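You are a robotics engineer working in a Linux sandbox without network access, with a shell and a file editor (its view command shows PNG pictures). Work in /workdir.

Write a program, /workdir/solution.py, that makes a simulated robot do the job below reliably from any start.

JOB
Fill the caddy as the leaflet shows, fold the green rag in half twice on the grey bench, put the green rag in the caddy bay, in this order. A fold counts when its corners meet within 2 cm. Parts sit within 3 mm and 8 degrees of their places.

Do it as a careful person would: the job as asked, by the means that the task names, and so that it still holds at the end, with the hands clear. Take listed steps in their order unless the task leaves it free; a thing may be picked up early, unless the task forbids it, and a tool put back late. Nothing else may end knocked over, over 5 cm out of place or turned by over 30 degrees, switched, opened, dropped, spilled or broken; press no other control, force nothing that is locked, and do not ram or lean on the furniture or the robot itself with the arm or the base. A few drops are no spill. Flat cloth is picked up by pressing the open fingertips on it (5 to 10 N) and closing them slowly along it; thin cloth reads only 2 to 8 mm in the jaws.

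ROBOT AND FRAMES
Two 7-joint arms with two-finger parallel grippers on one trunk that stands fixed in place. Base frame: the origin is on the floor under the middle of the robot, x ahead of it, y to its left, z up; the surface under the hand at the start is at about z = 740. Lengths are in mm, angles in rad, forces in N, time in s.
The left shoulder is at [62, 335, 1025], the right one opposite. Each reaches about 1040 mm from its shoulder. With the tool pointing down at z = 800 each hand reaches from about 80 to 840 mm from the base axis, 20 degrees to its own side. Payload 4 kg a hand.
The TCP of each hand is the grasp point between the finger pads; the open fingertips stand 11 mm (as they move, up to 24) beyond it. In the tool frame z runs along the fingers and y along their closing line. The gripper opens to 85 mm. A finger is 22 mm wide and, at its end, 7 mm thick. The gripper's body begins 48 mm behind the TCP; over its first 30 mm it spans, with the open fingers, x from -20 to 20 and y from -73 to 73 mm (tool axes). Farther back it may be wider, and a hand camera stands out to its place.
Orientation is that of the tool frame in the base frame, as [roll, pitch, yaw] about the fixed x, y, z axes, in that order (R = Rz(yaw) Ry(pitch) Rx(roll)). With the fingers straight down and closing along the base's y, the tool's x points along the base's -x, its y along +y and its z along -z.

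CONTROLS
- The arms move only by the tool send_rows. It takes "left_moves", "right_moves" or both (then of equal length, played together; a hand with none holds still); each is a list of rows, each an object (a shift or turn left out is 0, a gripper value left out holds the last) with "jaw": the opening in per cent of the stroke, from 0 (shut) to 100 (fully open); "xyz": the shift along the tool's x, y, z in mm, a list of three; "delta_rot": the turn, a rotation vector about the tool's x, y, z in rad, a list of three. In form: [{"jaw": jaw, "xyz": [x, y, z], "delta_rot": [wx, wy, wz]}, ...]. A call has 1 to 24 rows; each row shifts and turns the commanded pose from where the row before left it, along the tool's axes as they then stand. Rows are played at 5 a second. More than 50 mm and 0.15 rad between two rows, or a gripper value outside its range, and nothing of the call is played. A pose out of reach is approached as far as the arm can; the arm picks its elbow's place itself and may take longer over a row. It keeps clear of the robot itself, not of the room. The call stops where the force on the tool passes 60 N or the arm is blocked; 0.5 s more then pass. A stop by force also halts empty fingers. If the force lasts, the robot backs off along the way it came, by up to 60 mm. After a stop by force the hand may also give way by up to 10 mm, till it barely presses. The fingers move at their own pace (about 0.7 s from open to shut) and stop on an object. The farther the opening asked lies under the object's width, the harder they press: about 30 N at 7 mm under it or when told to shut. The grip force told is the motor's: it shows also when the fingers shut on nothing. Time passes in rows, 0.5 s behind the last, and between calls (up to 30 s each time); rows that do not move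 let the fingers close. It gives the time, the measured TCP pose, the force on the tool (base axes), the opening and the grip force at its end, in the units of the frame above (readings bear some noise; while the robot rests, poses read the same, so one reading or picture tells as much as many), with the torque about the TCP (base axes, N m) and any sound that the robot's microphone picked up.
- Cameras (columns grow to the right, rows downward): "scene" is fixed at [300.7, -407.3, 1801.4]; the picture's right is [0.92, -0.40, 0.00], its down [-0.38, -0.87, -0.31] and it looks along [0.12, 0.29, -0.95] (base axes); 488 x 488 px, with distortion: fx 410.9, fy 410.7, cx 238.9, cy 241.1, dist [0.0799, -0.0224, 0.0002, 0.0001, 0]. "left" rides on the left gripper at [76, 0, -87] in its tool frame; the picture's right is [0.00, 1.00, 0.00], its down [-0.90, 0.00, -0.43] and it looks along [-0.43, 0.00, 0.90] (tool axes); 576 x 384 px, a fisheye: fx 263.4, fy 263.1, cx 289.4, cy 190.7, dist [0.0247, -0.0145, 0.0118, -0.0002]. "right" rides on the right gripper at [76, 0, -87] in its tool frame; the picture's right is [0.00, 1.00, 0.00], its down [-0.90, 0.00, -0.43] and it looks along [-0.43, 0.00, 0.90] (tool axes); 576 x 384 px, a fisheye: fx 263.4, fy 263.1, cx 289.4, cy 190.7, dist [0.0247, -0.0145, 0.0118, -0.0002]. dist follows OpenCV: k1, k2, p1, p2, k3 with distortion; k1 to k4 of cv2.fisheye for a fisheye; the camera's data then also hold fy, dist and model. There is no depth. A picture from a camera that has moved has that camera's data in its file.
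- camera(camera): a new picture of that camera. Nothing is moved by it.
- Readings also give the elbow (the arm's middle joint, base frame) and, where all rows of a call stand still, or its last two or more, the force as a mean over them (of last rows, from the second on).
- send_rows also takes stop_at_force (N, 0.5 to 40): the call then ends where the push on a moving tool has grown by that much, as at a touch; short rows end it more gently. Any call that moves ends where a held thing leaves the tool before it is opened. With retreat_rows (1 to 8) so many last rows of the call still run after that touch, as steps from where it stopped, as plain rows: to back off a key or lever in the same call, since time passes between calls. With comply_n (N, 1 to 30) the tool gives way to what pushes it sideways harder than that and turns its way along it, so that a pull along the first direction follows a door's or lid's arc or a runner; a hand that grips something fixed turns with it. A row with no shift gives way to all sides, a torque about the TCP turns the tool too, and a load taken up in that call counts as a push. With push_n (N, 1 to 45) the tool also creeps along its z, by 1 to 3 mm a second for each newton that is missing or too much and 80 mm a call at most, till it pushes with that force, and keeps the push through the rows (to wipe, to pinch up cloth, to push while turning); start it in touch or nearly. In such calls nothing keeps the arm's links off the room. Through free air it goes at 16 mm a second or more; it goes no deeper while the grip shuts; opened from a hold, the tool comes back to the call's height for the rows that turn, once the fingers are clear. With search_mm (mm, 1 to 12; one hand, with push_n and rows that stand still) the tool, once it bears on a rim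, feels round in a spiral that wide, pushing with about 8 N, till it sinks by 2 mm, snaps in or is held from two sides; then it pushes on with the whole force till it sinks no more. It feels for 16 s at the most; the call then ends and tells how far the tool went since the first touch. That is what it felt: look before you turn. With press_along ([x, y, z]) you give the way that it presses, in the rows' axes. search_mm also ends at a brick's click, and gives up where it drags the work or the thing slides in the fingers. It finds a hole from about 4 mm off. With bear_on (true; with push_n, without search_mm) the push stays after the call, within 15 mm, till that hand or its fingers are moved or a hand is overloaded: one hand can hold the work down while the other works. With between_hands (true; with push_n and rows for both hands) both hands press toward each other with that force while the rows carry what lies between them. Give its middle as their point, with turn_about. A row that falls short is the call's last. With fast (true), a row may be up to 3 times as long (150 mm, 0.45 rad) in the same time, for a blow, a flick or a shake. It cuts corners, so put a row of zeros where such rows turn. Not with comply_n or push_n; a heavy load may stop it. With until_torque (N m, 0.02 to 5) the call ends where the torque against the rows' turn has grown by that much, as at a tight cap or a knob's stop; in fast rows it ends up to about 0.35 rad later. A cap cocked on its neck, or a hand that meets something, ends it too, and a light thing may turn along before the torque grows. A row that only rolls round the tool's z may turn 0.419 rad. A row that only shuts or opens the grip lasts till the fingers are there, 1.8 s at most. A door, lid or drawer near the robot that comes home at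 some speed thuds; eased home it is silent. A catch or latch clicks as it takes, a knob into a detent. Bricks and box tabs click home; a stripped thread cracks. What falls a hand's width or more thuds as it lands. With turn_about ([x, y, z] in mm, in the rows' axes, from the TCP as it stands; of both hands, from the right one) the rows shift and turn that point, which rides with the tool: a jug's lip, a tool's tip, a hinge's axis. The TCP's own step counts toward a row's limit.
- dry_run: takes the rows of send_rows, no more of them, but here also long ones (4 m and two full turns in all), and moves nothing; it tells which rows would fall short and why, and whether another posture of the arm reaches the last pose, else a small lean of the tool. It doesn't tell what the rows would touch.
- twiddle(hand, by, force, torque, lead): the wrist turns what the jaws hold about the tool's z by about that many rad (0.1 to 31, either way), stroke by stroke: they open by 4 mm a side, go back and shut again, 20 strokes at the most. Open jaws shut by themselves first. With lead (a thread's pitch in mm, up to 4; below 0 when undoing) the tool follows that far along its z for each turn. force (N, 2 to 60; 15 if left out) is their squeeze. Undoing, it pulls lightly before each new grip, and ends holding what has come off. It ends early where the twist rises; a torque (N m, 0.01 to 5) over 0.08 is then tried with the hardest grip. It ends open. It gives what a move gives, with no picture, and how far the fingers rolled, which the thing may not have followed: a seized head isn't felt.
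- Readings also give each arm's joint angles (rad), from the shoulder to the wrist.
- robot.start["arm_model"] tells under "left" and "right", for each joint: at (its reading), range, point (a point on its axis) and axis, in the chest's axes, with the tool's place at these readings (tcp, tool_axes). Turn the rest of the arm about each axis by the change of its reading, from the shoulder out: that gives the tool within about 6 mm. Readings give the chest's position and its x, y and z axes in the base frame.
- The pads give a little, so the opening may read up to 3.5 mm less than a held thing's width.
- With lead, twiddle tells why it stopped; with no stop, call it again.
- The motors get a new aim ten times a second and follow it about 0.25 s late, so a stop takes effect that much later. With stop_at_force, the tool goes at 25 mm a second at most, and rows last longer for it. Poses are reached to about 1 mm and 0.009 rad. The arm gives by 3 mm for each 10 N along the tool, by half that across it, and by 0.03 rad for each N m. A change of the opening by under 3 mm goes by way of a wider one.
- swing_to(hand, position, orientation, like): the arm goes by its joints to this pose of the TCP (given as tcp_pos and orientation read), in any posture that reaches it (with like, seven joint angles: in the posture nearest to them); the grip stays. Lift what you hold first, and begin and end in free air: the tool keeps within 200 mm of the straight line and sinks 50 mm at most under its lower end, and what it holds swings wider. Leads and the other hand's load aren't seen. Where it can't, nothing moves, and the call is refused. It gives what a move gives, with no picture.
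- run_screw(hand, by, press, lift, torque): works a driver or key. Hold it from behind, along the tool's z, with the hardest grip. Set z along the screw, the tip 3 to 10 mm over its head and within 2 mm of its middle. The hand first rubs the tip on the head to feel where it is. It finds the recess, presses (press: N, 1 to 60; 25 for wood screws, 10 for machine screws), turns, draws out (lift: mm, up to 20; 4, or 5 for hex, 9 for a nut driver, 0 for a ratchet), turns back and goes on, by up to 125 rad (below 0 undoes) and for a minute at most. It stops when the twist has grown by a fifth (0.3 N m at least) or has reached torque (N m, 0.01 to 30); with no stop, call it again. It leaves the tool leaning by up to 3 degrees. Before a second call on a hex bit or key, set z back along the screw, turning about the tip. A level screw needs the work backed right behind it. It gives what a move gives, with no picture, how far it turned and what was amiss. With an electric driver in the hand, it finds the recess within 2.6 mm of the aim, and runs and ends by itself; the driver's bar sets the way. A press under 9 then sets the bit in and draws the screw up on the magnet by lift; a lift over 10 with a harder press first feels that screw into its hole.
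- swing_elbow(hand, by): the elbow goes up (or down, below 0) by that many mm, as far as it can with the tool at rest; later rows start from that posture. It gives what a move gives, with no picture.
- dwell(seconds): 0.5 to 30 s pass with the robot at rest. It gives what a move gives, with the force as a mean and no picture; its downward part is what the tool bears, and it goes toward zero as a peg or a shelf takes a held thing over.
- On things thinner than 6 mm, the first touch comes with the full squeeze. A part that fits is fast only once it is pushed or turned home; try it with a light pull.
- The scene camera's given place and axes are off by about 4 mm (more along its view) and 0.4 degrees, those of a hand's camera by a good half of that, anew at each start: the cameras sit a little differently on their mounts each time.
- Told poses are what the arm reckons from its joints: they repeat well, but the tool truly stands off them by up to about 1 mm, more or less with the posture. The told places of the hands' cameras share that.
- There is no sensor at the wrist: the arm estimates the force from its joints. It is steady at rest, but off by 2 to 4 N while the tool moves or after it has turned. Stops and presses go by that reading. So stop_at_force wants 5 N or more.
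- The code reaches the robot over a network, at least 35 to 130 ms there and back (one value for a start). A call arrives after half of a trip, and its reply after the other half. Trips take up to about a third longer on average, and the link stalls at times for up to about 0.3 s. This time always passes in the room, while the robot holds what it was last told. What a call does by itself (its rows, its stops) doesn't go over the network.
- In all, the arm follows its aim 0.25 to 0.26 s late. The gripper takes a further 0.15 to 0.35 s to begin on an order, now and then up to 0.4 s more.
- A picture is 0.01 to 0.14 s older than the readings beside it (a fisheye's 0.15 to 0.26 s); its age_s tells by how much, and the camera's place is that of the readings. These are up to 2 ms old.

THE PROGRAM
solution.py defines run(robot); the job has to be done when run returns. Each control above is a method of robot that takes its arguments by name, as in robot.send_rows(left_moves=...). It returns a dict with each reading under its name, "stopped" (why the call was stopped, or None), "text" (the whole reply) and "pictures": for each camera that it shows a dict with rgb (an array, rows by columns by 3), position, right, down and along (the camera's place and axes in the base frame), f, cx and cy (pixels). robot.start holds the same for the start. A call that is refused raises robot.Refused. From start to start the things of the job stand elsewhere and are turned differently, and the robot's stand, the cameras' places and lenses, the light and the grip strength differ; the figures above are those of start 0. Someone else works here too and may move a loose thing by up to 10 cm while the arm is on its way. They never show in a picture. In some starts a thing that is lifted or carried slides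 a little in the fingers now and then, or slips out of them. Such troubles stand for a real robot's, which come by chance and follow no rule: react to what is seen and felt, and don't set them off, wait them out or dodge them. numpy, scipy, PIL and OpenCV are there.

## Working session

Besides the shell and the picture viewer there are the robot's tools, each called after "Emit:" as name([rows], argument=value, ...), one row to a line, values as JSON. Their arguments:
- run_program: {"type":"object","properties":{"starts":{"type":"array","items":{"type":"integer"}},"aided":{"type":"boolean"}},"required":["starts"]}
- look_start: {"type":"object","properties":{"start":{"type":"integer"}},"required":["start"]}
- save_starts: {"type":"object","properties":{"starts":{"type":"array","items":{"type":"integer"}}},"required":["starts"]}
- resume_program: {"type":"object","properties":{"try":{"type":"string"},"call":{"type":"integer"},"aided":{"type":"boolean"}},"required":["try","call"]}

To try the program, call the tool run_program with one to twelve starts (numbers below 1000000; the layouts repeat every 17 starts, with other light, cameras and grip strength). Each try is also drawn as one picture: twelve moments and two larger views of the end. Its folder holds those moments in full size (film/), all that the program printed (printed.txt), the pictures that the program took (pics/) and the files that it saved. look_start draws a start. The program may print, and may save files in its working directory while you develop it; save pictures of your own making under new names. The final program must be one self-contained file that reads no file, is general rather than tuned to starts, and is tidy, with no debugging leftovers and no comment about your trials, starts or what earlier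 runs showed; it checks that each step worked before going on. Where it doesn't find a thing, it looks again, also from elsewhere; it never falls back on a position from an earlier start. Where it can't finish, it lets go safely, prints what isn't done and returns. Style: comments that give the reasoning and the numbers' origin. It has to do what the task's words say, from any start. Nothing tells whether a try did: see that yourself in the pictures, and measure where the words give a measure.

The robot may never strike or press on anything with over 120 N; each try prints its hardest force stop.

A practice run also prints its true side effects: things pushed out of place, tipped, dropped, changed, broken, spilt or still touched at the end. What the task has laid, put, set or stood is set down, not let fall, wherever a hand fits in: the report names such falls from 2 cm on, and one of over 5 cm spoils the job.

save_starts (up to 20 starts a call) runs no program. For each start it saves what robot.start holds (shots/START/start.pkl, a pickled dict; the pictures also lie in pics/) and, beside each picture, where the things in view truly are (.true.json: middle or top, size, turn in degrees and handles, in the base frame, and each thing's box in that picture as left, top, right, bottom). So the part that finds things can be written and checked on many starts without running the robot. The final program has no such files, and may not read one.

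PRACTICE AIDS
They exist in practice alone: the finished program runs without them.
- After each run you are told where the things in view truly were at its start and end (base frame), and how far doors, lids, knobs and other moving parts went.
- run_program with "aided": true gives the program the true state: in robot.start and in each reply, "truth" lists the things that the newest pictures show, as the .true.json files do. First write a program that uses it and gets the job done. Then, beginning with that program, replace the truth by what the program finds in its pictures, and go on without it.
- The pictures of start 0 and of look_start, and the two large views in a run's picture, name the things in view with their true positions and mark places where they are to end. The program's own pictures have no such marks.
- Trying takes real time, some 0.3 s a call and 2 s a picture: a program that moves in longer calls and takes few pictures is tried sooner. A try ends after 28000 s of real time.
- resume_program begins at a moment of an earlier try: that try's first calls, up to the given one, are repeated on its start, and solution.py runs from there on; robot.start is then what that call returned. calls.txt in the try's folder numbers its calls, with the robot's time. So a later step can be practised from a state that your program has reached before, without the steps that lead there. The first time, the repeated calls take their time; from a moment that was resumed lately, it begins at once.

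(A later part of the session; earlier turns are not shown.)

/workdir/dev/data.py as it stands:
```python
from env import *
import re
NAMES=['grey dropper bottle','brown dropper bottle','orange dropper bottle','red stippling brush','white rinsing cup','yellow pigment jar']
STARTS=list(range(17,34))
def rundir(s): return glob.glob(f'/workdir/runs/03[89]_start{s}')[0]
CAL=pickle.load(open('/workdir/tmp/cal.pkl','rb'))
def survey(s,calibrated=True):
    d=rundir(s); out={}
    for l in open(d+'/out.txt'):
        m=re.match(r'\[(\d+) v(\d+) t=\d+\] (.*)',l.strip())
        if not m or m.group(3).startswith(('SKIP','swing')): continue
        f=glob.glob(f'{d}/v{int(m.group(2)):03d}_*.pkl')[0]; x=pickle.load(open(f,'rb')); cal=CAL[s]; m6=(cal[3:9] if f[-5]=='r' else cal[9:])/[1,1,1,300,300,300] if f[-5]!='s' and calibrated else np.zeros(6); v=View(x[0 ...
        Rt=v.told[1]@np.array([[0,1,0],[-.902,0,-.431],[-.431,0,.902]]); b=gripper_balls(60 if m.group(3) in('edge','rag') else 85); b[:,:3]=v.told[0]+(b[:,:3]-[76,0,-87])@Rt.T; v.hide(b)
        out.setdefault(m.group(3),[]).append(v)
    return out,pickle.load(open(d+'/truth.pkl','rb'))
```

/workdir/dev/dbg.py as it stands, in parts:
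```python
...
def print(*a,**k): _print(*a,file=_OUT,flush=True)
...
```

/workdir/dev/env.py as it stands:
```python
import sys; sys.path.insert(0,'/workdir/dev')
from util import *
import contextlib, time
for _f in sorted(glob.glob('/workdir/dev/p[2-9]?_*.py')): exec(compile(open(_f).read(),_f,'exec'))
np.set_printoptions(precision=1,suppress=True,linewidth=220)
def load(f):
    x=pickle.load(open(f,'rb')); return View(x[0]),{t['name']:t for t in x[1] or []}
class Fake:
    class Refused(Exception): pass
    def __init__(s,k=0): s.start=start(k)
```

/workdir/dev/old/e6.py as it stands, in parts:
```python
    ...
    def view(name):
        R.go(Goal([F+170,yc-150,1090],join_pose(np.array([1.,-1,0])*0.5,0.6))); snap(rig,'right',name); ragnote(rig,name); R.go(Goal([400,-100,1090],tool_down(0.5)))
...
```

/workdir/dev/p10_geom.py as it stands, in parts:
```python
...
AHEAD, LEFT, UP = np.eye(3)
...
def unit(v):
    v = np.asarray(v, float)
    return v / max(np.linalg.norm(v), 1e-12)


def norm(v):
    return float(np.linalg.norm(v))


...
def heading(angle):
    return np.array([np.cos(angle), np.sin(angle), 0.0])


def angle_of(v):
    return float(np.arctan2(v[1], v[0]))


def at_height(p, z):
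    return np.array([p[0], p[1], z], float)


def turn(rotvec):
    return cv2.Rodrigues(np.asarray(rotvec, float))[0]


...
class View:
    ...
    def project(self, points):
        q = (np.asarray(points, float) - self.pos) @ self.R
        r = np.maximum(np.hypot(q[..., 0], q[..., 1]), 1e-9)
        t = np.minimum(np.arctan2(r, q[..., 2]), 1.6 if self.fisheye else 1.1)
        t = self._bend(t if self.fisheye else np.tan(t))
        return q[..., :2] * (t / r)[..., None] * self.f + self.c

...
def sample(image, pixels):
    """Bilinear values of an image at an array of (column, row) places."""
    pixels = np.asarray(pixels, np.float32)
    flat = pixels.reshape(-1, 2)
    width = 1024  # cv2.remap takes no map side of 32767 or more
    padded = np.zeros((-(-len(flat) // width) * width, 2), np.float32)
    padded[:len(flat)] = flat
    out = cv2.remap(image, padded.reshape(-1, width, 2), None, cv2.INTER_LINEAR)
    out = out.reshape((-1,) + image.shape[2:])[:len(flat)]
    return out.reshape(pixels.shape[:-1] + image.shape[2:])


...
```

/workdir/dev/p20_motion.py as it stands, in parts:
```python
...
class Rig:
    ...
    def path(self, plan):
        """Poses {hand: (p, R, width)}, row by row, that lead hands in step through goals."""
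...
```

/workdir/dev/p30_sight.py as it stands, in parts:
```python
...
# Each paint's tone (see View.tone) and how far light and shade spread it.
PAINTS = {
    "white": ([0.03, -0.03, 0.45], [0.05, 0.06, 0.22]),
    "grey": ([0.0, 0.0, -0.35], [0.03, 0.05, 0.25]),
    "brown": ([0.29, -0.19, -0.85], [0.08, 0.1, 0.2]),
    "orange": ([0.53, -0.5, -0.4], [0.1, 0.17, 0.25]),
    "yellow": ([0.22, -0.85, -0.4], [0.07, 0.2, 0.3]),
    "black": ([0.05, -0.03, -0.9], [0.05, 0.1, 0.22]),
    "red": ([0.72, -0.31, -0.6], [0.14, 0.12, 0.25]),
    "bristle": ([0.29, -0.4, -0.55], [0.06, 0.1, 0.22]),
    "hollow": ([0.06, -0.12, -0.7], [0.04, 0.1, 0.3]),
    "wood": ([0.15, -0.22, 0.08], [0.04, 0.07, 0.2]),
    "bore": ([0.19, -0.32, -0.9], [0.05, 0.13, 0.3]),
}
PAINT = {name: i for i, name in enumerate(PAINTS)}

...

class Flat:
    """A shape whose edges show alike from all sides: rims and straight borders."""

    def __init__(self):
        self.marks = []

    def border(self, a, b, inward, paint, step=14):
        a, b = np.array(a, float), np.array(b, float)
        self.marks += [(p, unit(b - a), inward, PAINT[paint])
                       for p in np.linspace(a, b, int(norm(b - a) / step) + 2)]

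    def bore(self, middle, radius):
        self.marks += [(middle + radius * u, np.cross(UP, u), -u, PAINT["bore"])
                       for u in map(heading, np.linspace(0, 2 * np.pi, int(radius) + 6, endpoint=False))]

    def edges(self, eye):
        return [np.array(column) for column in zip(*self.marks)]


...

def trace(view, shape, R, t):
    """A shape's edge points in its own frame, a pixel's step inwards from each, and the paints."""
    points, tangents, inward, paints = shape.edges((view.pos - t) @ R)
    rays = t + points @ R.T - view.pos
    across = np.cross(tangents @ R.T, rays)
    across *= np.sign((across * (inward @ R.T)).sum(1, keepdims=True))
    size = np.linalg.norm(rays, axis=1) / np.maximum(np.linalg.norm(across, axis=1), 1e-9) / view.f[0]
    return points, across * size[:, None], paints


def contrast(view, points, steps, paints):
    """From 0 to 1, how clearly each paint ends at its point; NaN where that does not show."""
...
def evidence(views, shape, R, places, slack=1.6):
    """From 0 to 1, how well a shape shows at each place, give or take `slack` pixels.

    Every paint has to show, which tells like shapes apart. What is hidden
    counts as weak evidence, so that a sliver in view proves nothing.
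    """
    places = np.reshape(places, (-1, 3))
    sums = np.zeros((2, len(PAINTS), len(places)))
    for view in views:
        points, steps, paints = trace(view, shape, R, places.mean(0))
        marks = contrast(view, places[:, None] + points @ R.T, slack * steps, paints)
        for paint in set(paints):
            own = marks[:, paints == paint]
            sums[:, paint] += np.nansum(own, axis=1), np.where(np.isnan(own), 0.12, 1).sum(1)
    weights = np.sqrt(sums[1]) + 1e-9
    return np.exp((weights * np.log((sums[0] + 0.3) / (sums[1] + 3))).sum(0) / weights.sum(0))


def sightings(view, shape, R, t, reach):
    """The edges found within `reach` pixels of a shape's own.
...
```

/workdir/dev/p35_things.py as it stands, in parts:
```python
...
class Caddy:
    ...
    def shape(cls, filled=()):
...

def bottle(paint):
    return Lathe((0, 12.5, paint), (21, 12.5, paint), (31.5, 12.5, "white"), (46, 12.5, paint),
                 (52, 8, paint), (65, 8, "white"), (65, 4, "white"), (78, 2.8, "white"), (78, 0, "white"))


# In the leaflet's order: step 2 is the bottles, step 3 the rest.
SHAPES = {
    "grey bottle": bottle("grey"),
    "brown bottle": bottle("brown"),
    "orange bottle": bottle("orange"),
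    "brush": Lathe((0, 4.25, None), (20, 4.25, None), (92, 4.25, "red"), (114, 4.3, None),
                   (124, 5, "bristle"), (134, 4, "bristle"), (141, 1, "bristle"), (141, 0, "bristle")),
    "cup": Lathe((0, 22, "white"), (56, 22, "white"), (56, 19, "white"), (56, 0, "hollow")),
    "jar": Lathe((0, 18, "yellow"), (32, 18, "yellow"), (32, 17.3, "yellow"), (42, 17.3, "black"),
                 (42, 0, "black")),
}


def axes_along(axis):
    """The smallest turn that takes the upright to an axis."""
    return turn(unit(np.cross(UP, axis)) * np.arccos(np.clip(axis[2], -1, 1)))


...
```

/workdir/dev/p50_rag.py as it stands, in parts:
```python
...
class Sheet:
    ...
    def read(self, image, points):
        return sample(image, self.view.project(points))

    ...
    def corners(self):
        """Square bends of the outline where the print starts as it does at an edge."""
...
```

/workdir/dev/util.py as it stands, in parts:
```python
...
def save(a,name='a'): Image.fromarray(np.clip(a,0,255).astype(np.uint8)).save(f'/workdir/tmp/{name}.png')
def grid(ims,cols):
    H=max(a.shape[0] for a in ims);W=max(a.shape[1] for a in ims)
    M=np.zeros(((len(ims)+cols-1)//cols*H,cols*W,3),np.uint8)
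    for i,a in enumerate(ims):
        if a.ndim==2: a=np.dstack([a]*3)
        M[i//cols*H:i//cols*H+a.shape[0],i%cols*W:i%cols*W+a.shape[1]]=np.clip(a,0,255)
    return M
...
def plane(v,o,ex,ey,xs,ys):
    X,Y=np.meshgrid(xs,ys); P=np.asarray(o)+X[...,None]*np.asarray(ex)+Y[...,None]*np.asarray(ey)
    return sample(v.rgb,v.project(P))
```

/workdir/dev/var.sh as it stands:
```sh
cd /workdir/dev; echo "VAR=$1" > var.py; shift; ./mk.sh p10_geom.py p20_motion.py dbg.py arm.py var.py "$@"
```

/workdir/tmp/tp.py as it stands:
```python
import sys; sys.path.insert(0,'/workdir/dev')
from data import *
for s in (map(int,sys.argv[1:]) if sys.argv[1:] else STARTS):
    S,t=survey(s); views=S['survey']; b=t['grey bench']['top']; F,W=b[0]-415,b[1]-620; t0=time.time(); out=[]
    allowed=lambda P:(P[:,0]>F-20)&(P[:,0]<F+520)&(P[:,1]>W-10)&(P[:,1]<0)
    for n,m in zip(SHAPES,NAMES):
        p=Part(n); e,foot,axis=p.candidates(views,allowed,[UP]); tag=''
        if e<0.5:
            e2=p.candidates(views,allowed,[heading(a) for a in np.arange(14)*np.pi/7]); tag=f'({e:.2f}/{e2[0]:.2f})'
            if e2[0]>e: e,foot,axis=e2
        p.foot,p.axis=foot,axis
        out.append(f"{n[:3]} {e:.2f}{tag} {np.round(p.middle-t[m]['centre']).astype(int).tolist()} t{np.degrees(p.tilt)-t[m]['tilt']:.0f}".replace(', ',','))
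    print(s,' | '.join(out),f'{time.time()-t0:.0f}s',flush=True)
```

```bash
cd /workdir/dev; python3 - <<'E'
s=open('p30_sight.py').read()
a=s.index('class Flat:'); b=s.index('def trace(')
s=s[:a]+'''def marks(points, tangents, inward, paint):
    """Rows that describe edge points: place, the edge's way, the way into the paint, the paint."""
    rows = np.empty((len(points), 10))
    rows[:, :3], rows[:, 3:6], rows[:, 6:9], rows[:, 9] = points, tangents, inward, paint
    return rows


def spokes(angles):
    return np.column_stack([np.cos(angles), np.sin(angles), 0 * angles])


class Flat:
    """A shape whose edges show alike from all sides: rims and straight borders."""

    def __init__(self):
        self.rows = []

    def border(self, a, b, inward, paint, step=14):
        way = np.subtract(b, a)
        self.rows.append(marks(np.linspace(a, b, int(norm(way) / step) + 2), way, inward, PAINT[paint]))

    def bore(self, middle, radius):
        u = spokes(np.linspace(0, 2 * np.pi, int(radius) + 6, endpoint=False))
        self.rows.append(marks(middle + radius * u, np.cross(UP, u), -u, PAINT["bore"]))

    def edges(self, eye):
        return np.vstack(self.rows)


class Lathe:
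    """A round shape, given from its foot up as (height, radius, paint of the face before)."""

    def __init__(self, *profile):
        self.corners = np.array([(0, 0)] + [(r, h) for h, r, _ in profile], float)
        self.paints = [PAINT.get(paint) for _, _, paint in profile]
        self.radius, self.height = self.corners.max(0)

    def edges(self, eye):
        """The circles between two paints and the outline, as far as they show from an eye."""
        faces = np.diff(self.corners, axis=0)
        pixel = norm(eye - UP * self.height / 2) / 263  # in mm; 263 is the lens's focal length
        rows = [np.empty((0, 10))]
        for k, (r, h) in enumerate(self.corners[1:-1]):
            convex = faces[k, 0] * faces[k + 1, 1] > faces[k, 1] * faces[k + 1, 0]
            count = int(np.clip(1.5 * r / pixel, 8, 28))
            u = spokes(angle_of(eye) + np.linspace(0, 2 * np.pi, count, endpoint=False))
            points = r * u + h * UP
            sight = (eye - points) / np.linalg.norm(eye - points, axis=1)[:, None]
            shown = [(dh * (sight * u).sum(1) - dr * sight[:, 2]) / pixel for dr, dh in faces[k:k + 2]]
            for own, other in ((0, 1), (1, 0)):
                paint, (dr, dh) = self.paints[k + own], faces[k + own] * (own - other)
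                edge = np.where(shown[other] > 0, paint != self.paints[k + other], convex) & (shown[own] > 2)
                if paint is not None:
                    rows.append(marks(points, u[:, [1, 0, 2]] * [-1, 1, 0], dr * u + dh * UP, paint)[edge])
        for (r, h), (dr, dh), paint in zip(self.corners, faces, self.paints):
            grazing = (r + dr / max(dh, 1e-6) * (eye[2] - h)) / max(norm(eye[:2]), 1e-6)
            count = int(min(dh * norm(unit(eye)[:2]) / pixel / 3, 12))
            if paint is not None and abs(grazing) < 1 and count > 0:
                t = (np.arange(count)[:, None] + 0.5) / count
                for u in (heading(angle_of(eye) + way * np.arccos(grazing)) for way in (1, -1)):
                    rows.append(marks((r + t * dr) * u + (h + t * dh) * UP, dr * u + dh * UP, -u, paint))
        return np.vstack(rows)


'''+s[b:]
s=s.replace('''    points, tangents, inward, paints = shape.edges((view.pos - t) @ R)
''','''    points, tangents, inward, paints = np.split(shape.edges((view.pos - t) @ R), [3, 6, 9], axis=1)
''').replace("return points, across * size[:, None], paints","return points, across * size[:, None], paints[:, 0].astype(int)")
s=s.replace("        marks = contrast(view, places","        values = contrast(view, places").replace("own = marks[:, paints == paint]","own = values[:, paints == paint]")
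open('p30_sight.py','w').write(s)
s=open('p10_geom.py').read()
s=s.replace('''    padded = np.zeros((-(-len(flat) // width) * width, 2), np.float32)''','''    padded = np.zeros(((len(flat) // width + 1) * width, 2), np.float32)''')
open('p10_geom.py','w').write(s)
E
export OMP_NUM_THREADS=1 OPENBLAS_NUM_THREADS=1; python3 ../tmp/tp.py
```

```text
17 gre 0.51 [1,1,0] t1 | bro 0.69 [0,0,0] t1 | ora 0.62 [0,0,1] t0 | bru 0.78 [0,0,6] t1 | cup 0.75 [1,0,-2] t1 | jar 0.72 [0,-1,-1] t3 3s
18 gre 0.52 [-1,0,0] t1 | bro 0.77 [-1,0,1] t1 | ora 0.69 [0,1,2] t1 | bru 0.71 [0,0,8] t1 | cup 0.72 [0,0,-1] t1 | jar 0.62 [0,0,2] t1 4s
19 gre 0.46(0.46/0.26) [1,0,2] t1 | bro 0.57 [0,0,0] t0 | ora 0.68 [0,-1,0] t1 | bru 0.81 [0,0,7] t1 | cup 0.67 [2,0,-1] t4 | jar 0.66 [0,0,0] t3 10s
20 gre 0.45(0.45/0.29) [0,0,2] t0 | bro 0.68 [0,0,2] t1 | ora 0.63 [0,1,1] t1 | bru 0.80 [0,0,7] t0 | cup 0.65 [0,0,0] t2 | jar 0.70 [0,0,0] t4 7s
21 gre 0.51 [1,1,3] t1 | bro 0.82 [0,1,2] t1 | ora 0.69 [1,0,2] t1 | bru 0.51 [1,-1,-4] t0 | cup 0.67 [0,0,1] t1 | jar 0.78(0.46/0.78) [1,-1,0] t-2 7s
22 gre 0.31(0.31/0.27) [-1,2,11] t5 | bro 0.75 [0,-1,1] t1 | ora 0.66 [0,-1,1] t1 | bru 0.80 [0,0,7] t1 | cup 0.74 [0,-1,0] t1 | jar 0.82 [0,-1,1] t3 8s
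23 gre 0.62 [-1,0,1] t0 | bro 0.76 [0,0,1] t1 | ora 0.65 [-1,0,1] t1 | bru 0.76 [0,0,8] t0 | cup 0.80 [0,0,0] t1 | jar 0.81 [0,0,1] t1 5s
24 gre 0.45(0.45/0.29) [0,0,1] t1 | bro 0.77 [1,0,2] t1 | ora 0.68 [0,1,2] t1 | bru 0.77 [0,-1,6] t0 | cup 0.64 [1,1,-1] t2 | jar 0.81 [0,-1,0] t3 9s
25 gre 0.49(0.49/0.28) [0,1,0] t0 | bro 0.79 [0,0,0] t1 | ora 0.56 [0,0,0] t0 | bru 0.76 [1,1,7] t0 | cup 0.70 [0,0,-1] t-1 | jar 0.80 [0,0,0] t2 9s
26 gre 0.49(0.49/0.25) [1,0,2] t1 | bro 0.48(0.48/0.25) [0,0,0] t1 | ora 0.60 [1,0,2] t0 | bru 0.80 [0,0,6] t1 | cup 0.63 [1,0,-1] t2 | jar 0.79 [1,-1,0] t2 18s
27 gre 0.37(0.37/0.28) [0,0,1] t0 | bro 0.65 [0,0,2] t1 | ora 0.58 [-1,0,1] t0 | bru 0.79 [0,0,7] t0 | cup 0.69 [0,0,0] t-0 | jar 0.77 [-1,-1,0] t1 9s
28 gre 0.45(0.45/0.23) [1,0,-2] t1 | bro 0.64 [0,0,1] t2 | ora 0.53 [0,0,1] t1 | bru 0.79 [0,0,6] t1 | cup 0.76 [1,0,-3] t1 | jar 0.82 [1,1,-2] t2 10s
29 gre 0.66(0.25/0.66) [0,0,0] t-2 | bro 0.67 [0,0,1] t1 | ora 0.78 [-1,1,1] t1 | bru 0.75 [-1,0,7] t1 | cup 0.70 [0,-1,-3] t0 | jar 0.73 [0,1,1] t2 9s
30 gre 0.49(0.49/0.31) [-1,0,0] t0 | bro 0.69 [0,0,1] t0 | ora 0.73 [0,0,2] t0 | bru 0.82 [0,-1,7] t0 | cup 0.80 [0,-1,0] t2 | jar 0.84 [0,-1,0] t1 10s
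31 gre 0.46(0.46/0.23) [0,1,3] t1 | bro 0.68 [-1,0,1] t1 | ora 0.49(0.49/0.21) [0,0,1] t1 | bru 0.76 [0,1,7] t1 | cup 0.71 [-1,0,-2] t2 | jar 0.72 [0,0,1] t3 15s
32 gre 0.56 [1,0,1] t1 | bro 0.80 [1,0,1] t1 | ora 0.59 [0,0,1] t0 | bru 0.80 [1,-1,6] t0 | cup 0.65 [1,0,-1] t2 | jar 0.59 [0,-1,0] t3 5s
33 gre 0.48(0.48/0.28) [0,0,0] t0 | bro 0.60 [0,0,1] t1 | ora 0.76 [1,0,1] t1 | bru 0.79 [0,0,6] t0 | cup 0.72 [1,1,-2] t1 | jar 0.71 [1,0,0] t1 11s
```

```bash
cd /workdir/dev; cat > ../tmp/bands.py <<'E'
import sys; sys.path.insert(0,'/workdir/dev')
from data import *
import collections
np.set_printoptions(precision=2)
prof=collections.defaultdict(list); inner=collections.defaultdict(list); resid=collections.defaultdict(list)
for s in STARTS:
    S,t=survey(s); views=S['survey']+[v for k in S if k.startswith('part') for v in S[k]]
    for n,m in zip(SHAPES,NAMES):
        if t[m]['tilt']: continue
        sh=SHAPES[n]; f0=at_height(t[m]['centre'],t[m]['foot_top_z'][0])
        x=fit(views,sh,lambda x:(np.eye(3),f0+[x[0],x[1],0]),np.array([2.,2])); foot=f0+[x[0],x[1],0]
        for v in views:
            d=unit(v.pos-foot-40*UP)
            pts,steps,paints=trace(v,sh,np.eye(3),foot); px=v.project(foot+pts+1.6*steps); ok=sample(v.clear,px)>.99
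            for c,T in zip(paints[ok],sample(v.tone,px)[ok]): inner[n[:3],list(PAINTS)[c]].append(T)
            P,planes=sightings(v,sh,np.eye(3),foot,2.5); r=-((foot+P-v.pos)@v.R*planes).sum(1)
            for p,e,pl in zip(P,r,planes@v.R.T):
                rr=norm(p[:2]); k=np.argmin(np.linalg.norm(sh.corners-[rr,p[2]],axis=1)); oncirc=norm(sh.corners[k]-[rr,p[2]])<1e-6
                key=('bot' if 'bottle' in n else n,('c',k) if oncirc else ('s',int(np.searchsorted(sh.corners[:,1],p[2]))))
                resid[key].append([pl@unit(at_height(p,0)),pl[2],e])
            if n=='brush' and d[2]<.8:
                h=np.arange(80,150.); px=v.project(foot+h[:,None]*UP+4.2*heading(angle_of(d)))
                if sample(v.clear,px).min()>.99: prof[n].append(sample(v.tone,px))
print(np.column_stack([np.arange(80,150),np.median(prof['brush'],0)])[::3].T)
for k,a in inner.items(): print(k,len(a),*np.percentile(a,[15,50,85],axis=0).T)
for k in sorted(resid):
    a=np.array(resid[k]); x=least_squares(lambda x:np.append(a[:,:2]@x-a[:,2],x*.5),[0,0],loss='cauchy',f_scale=.5).x; print(k,len(a),'dr,dh',x)
E
export OMP_NUM_THREADS=1 OPENBLAS_NUM_THREADS=1; python3 ../tmp/bands.py
```

```text
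[[ 80.    83.    86.    89.    92.    95.    98.   101.   104.   107.   110.   113.   116.   119.   122.   125.   128.   131.   134.   137.   140.   143.   146.   149.  ]
 [  0.78   0.81   0.81   0.81   0.82   0.81   0.65   0.24   0.07   0.04   0.04   0.04   0.03   0.07   0.23   0.3    0.31   0.31   0.31   0.3    0.28   0.2    0.06   0.02]
 [ -0.25  -0.24  -0.22  -0.22  -0.21  -0.21  -0.15  -0.08  -0.06  -0.06  -0.06  -0.06  -0.06  -0.09  -0.28  -0.42  -0.46  -0.48  -0.48  -0.45  -0.38  -0.23  -0.06  -0.  ]
 [ -0.71  -0.73  -0.72  -0.74  -0.75  -0.74  -0.65  -0.36  -0.3   -0.3   -0.3   -0.31  -0.32  -0.39  -0.59  -0.67  -0.69  -0.65  -0.62  -0.59  -0.58  -0.4   -0.16  -0.18]]
('gre', 'grey') 5115 [-0.    0.01  0.03] [-0.07 -0.02  0.02] [-0.53 -0.22  0.07]
('gre', 'white') 3510 [0.01 0.02 0.04] [-0.07 -0.02 -0.  ] [-0.15  0.18  0.43]
('bro', 'brown') 5261 [0.08 0.19 0.26] [-0.23 -0.14 -0.06] [-0.86 -0.67 -0.32]
('bro', 'white') 3501 [0.02 0.04 0.07] [-0.09 -0.03 -0.01] [-0.24  0.12  0.41]
('ora', 'orange') 5268 [0.22 0.4  0.49] [-0.48 -0.33 -0.13] [-0.6  -0.37 -0.14]
('ora', 'white') 3606 [0.02 0.09 0.15] [-0.12 -0.05 -0.01] [-0.21  0.17  0.41]
('bru', 'red') 4592 [0.36 0.57 0.71] [-0.34 -0.3  -0.22] [-0.69 -0.53 -0.32]
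('bru', 'bristle') 1097 [0.07 0.17 0.28] [-0.38 -0.22 -0.1 ] [-0.61 -0.41 -0.25]
('jar', 'yellow') 2256 [0.11 0.18 0.21] [-0.61 -0.47 -0.2 ] [-0.65 -0.46 -0.26]
('jar', 'black') 3120 [0.02 0.05 0.09] [-0.14 -0.05  0.01] [-0.9  -0.76 -0.48]
('cup', 'white') 6251 [0.02 0.02 0.03] [-0.05 -0.01 -0.  ] [-0.22  0.24  0.36]
('cup', 'hollow') 3464 [0.04 0.05 0.07] [-0.11 -0.07 -0.03] [-0.69 -0.37 -0.13]
('bot', ('c', np.int64(1))) 1799 dr,dh [0.11 1.8 ]
('bot', ('c', np.int64(2))) 3008 dr,dh [0.57 1.11]
('bot', ('c', np.int64(3))) 3290 dr,dh [-0.36  0.19]
('bot', ('c', np.int64(4))) 1312 dr,dh [-0.08  1.22]
('bot', ('c', np.int64(5))) 3724 dr,dh [-0.18 -0.34]
('bot', ('c', np.int64(6))) 2225 dr,dh [-0.29 -0.16]
('bot', ('c', np.int64(8))) 553 dr,dh [ 0.61 -0.87]
('bot', ('s', 2)) 717 dr,dh [  0.02 369.01]
('bot', ('s', 3)) 115 dr,dh [1.14 0.11]
('bot', ('s', 4)) 875 dr,dh [  0.   440.14]
('bot', ('s', 6)) 741 dr,dh [ -0.   419.49]
('bot', ('s', 8)) 608 dr,dh [-35.15 381.61]
('brush', ('c', np.int64(2))) 603 dr,dh [ 1.62 -0.93]
('brush', ('c', np.int64(3))) 89 dr,dh [-0.26  5.87]
('brush', ('c', np.int64(4))) 61 dr,dh [-0.03  4.84]
('brush', ('c', np.int64(6))) 78 dr,dh [0.07 0.09]
('brush', ('s', 3)) 3035 dr,dh [ -0.01 349.99]
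('brush', ('s', 5)) 229 dr,dh [-0.72  0.3 ]
('brush', ('s', 6)) 225 dr,dh [0.12 0.27]
('brush', ('s', 7)) 89 dr,dh [0.02 0.11]
('cup', ('c', np.int64(1))) 501 dr,dh [0.05 3.66]
('cup', ('c', np.int64(2))) 1257 dr,dh [0.14 0.48]
('cup', ('c', np.int64(3))) 5213 dr,dh [-0.45 -0.11]
('cup', ('s', 2)) 1496 dr,dh [  0.02 411.07]
('jar', ('c', np.int64(1))) 1233 dr,dh [-0.09  2.05]
('jar', ('c', np.int64(3))) 505 dr,dh [ 0.79 -0.6 ]
('jar', ('c', np.int64(4))) 2122 dr,dh [ 0.52 -1.19]
('jar', ('s', 2)) 407 dr,dh [-0.11  0.79]
('jar', ('s', 4)) 198 dr,dh [0.49 0.17]
```

```bash
cd /workdir/dev; python3 - <<'E'
s=open('p30_sight.py').read()
a=s.index('PAINTS = {'); b=s.index('PAINT = ')
s=s[:a]+'''PAINTS = {
    "white": ([0.04, -0.03, 0.42], [0.06, 0.07, 0.22]),
    "grey": ([0.0, -0.01, -0.35], [0.03, 0.05, 0.25]),
    "brown": ([0.26, -0.18, -0.82], [0.08, 0.1, 0.2]),
    "orange": ([0.5, -0.44, -0.38], [0.11, 0.17, 0.25]),
    "yellow": ([0.21, -0.7, -0.43], [0.07, 0.2, 0.3]),
    "black": ([0.05, -0.04, -0.87], [0.05, 0.1, 0.22]),
    "red": ([0.7, -0.29, -0.6], [0.15, 0.12, 0.25]),
    "bristle": ([0.27, -0.38, -0.55], [0.07, 0.11, 0.22]),
    "hollow": ([0.05, -0.09, -0.62], [0.04, 0.1, 0.28]),
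    "wood": ([0.15, -0.22, 0.08], [0.04, 0.07, 0.2]),
    "bore": ([0.19, -0.32, -0.85], [0.05, 0.13, 0.3]),
}
'''+s[b:]
open('p30_sight.py','w').write(s)
s=open('p35_things.py').read()
a=s.index('def bottle('); b=s.index('def axes_along')
s=s[:a]+'''def bottle(paint):
    return Lathe((0, 11, paint), (1.5, 12.5, paint), (21.7, 12.5, paint), (32, 12.5, "white"),
                 (47, 12.5, paint), (52, 8, paint), (65, 8, "white"), (65, 4, "white"), (78, 3, "white"),
                 (78, 0, "white"))


# In the leaflet's order: step 2 is the bottles, step 3 the rest.
SHAPES = {
    "grey bottle": bottle("grey"),
    "brown bottle": bottle("brown"),
    "orange bottle": bottle("orange"),
    "brush": Lathe((0, 4.25, None), (20, 4.25, None), (99.5, 4.25, "red"), (120, 4.3, None),
                   (128, 5, "bristle"), (135, 4, "bristle"), (141, 1.5, "bristle"), (141, 0, "bristle")),
    "cup": Lathe((0, 20, "white"), (2, 22, "white"), (56, 22, "white"), (56, 18.7, "white"),
                 (56, 0, "hollow")),
    "jar": Lathe((0, 16.5, "yellow"), (1.5, 18, "yellow"), (32, 18, "yellow"), (32, 17.6, "yellow"),
                 (41.5, 17.6, "black"), (41.5, 0, "black")),
}


'''+s[b:]
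open('p35_things.py','w').write(s)
E
python3 - <<'E'
import sys; sys.path.insert(0,'/workdir/dev')
from data import *
ims=[]
for s,k,i in ((22,'scene',0),(26,'scene',0),(26,'survey',3),(24,'survey',3),(26,'rag',0),(32,'survey',3)):
    S,t=survey(s); v=S[k][i]; im=v.rgb.copy(); l=t['paint caddy leaflet']; R=turn(UP*(np.radians(l['yaw'])+np.pi/2)); c=at_height(l['centre'],740)
    print(s,l['centre'],l['yaw'])
    for a,b in (([-96,-210,0],[-96,210,0]),([-96,-210,0],[38,-210,265]),([-96,210,0],[38,210,265]),([38,-210,265],[38,210,265]),([96,210,0],[-96,210,0])):
        for p in v.project(c+np.linspace(a,b,30)@R.T): cv2.circle(im,tuple(p.astype(int).tolist()),0,(255,0,0))
    ims.append(im[:384])
save(grid(ims,2))
E
```

```text
22 [813.0, -254.0, 873.0] -79.0
26 [739.0, -217.0, 873.0] -86.0
26 [739.0, -217.0, 873.0] -86.0
24 [818.0, -218.0, 873.0] -100.0
26 [739.0, -217.0, 873.0] -86.0
32 [853.0, -194.0, 873.0] -90.0
```

View /workdir/tmp/a.png

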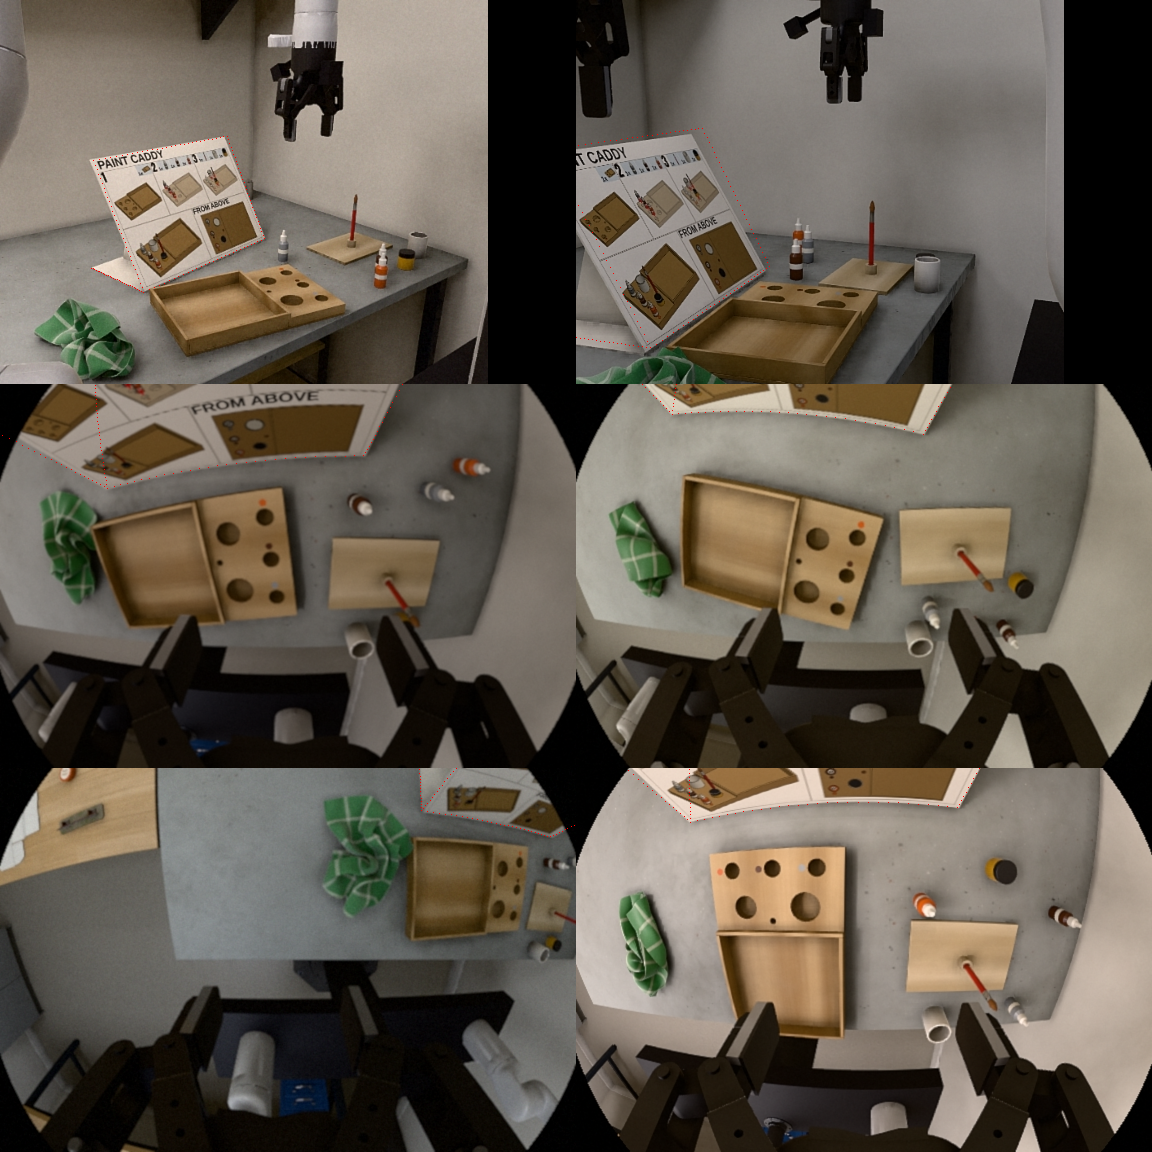

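```bash
cd /workdir/dev; python3 - <<'E'
import sys; sys.path.insert(0,'/workdir/dev')
from data import *
ims=[]
for s,k,i in ((26,'survey',3),(21,'survey',3),(17,'survey',3)):
    S,t=survey(s); v=S[k][i]; l=t['paint caddy leaflet']; R=turn(UP*(np.radians(l['yaw'])+np.pi/2)); c=at_height(l['centre'],740)+R@[-96,0,0]
    up=R@unit([134,0,265]); im=plane(v,c,-R[:,1],-up,np.arange(-220,220.),np.arange(-150,20.)).copy(); ims.append(im)
    print(s,[sample(v.tone,v.project(c-R[:,1]*a+up*b)).round(2).tolist() for a,b in ((150,60),(10,60),(-100,8),(100,8))])
a=grid(ims,3)
ims=[]
for s in (17,19,21,26,27,32):
    S,t=survey(s); row=[]
    for k in ('homeL','homeR'):
        v=S[k][0]; row.append(plane(v,[0,0,740],-LEFT,-AHEAD,np.arange(-700,-100,1.8) if k=='homeL' else np.arange(350,950,1.8),np.arange(-680,-150,1.8)))
    ims.append(np.hstack(row))
b=grid(ims,2); save(np.vstack([np.pad(a,((0,0),(0,b.shape[1]-a.shape[1]),(0,0))),b]))
E
```

```text
26 [[0.1899999976158142, -0.41999998688697815, -0.49000000953674316], [0.029999999329447746, -0.009999999776482582, 0.18000000715255737], [0.029999999329447746, -0.009999999776482582, 0.10999999940395355], [0.029999999329447746, -0.009999999776482582, 0.1599999964237213]]
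21 [[0.20000000298023224, -0.4000000059604645, -0.4399999976158142], [0.029999999329447746, -0.009999999776482582, 0.25999999046325684], [0.029999999329447746, -0.0, 0.12999999523162842], [0.029999999329447746, -0.019999999552965164, 0.18000000715255737]]
17 [[0.0, 0.0, 0.0], [0.029999999329447746, -0.009999999776482582, 0.20999999344348907], [0.029999999329447746, -0.009999999776482582, 0.09000000357627869], [0.029999999329447746, -0.009999999776482582, 0.1599999964237213]]
```

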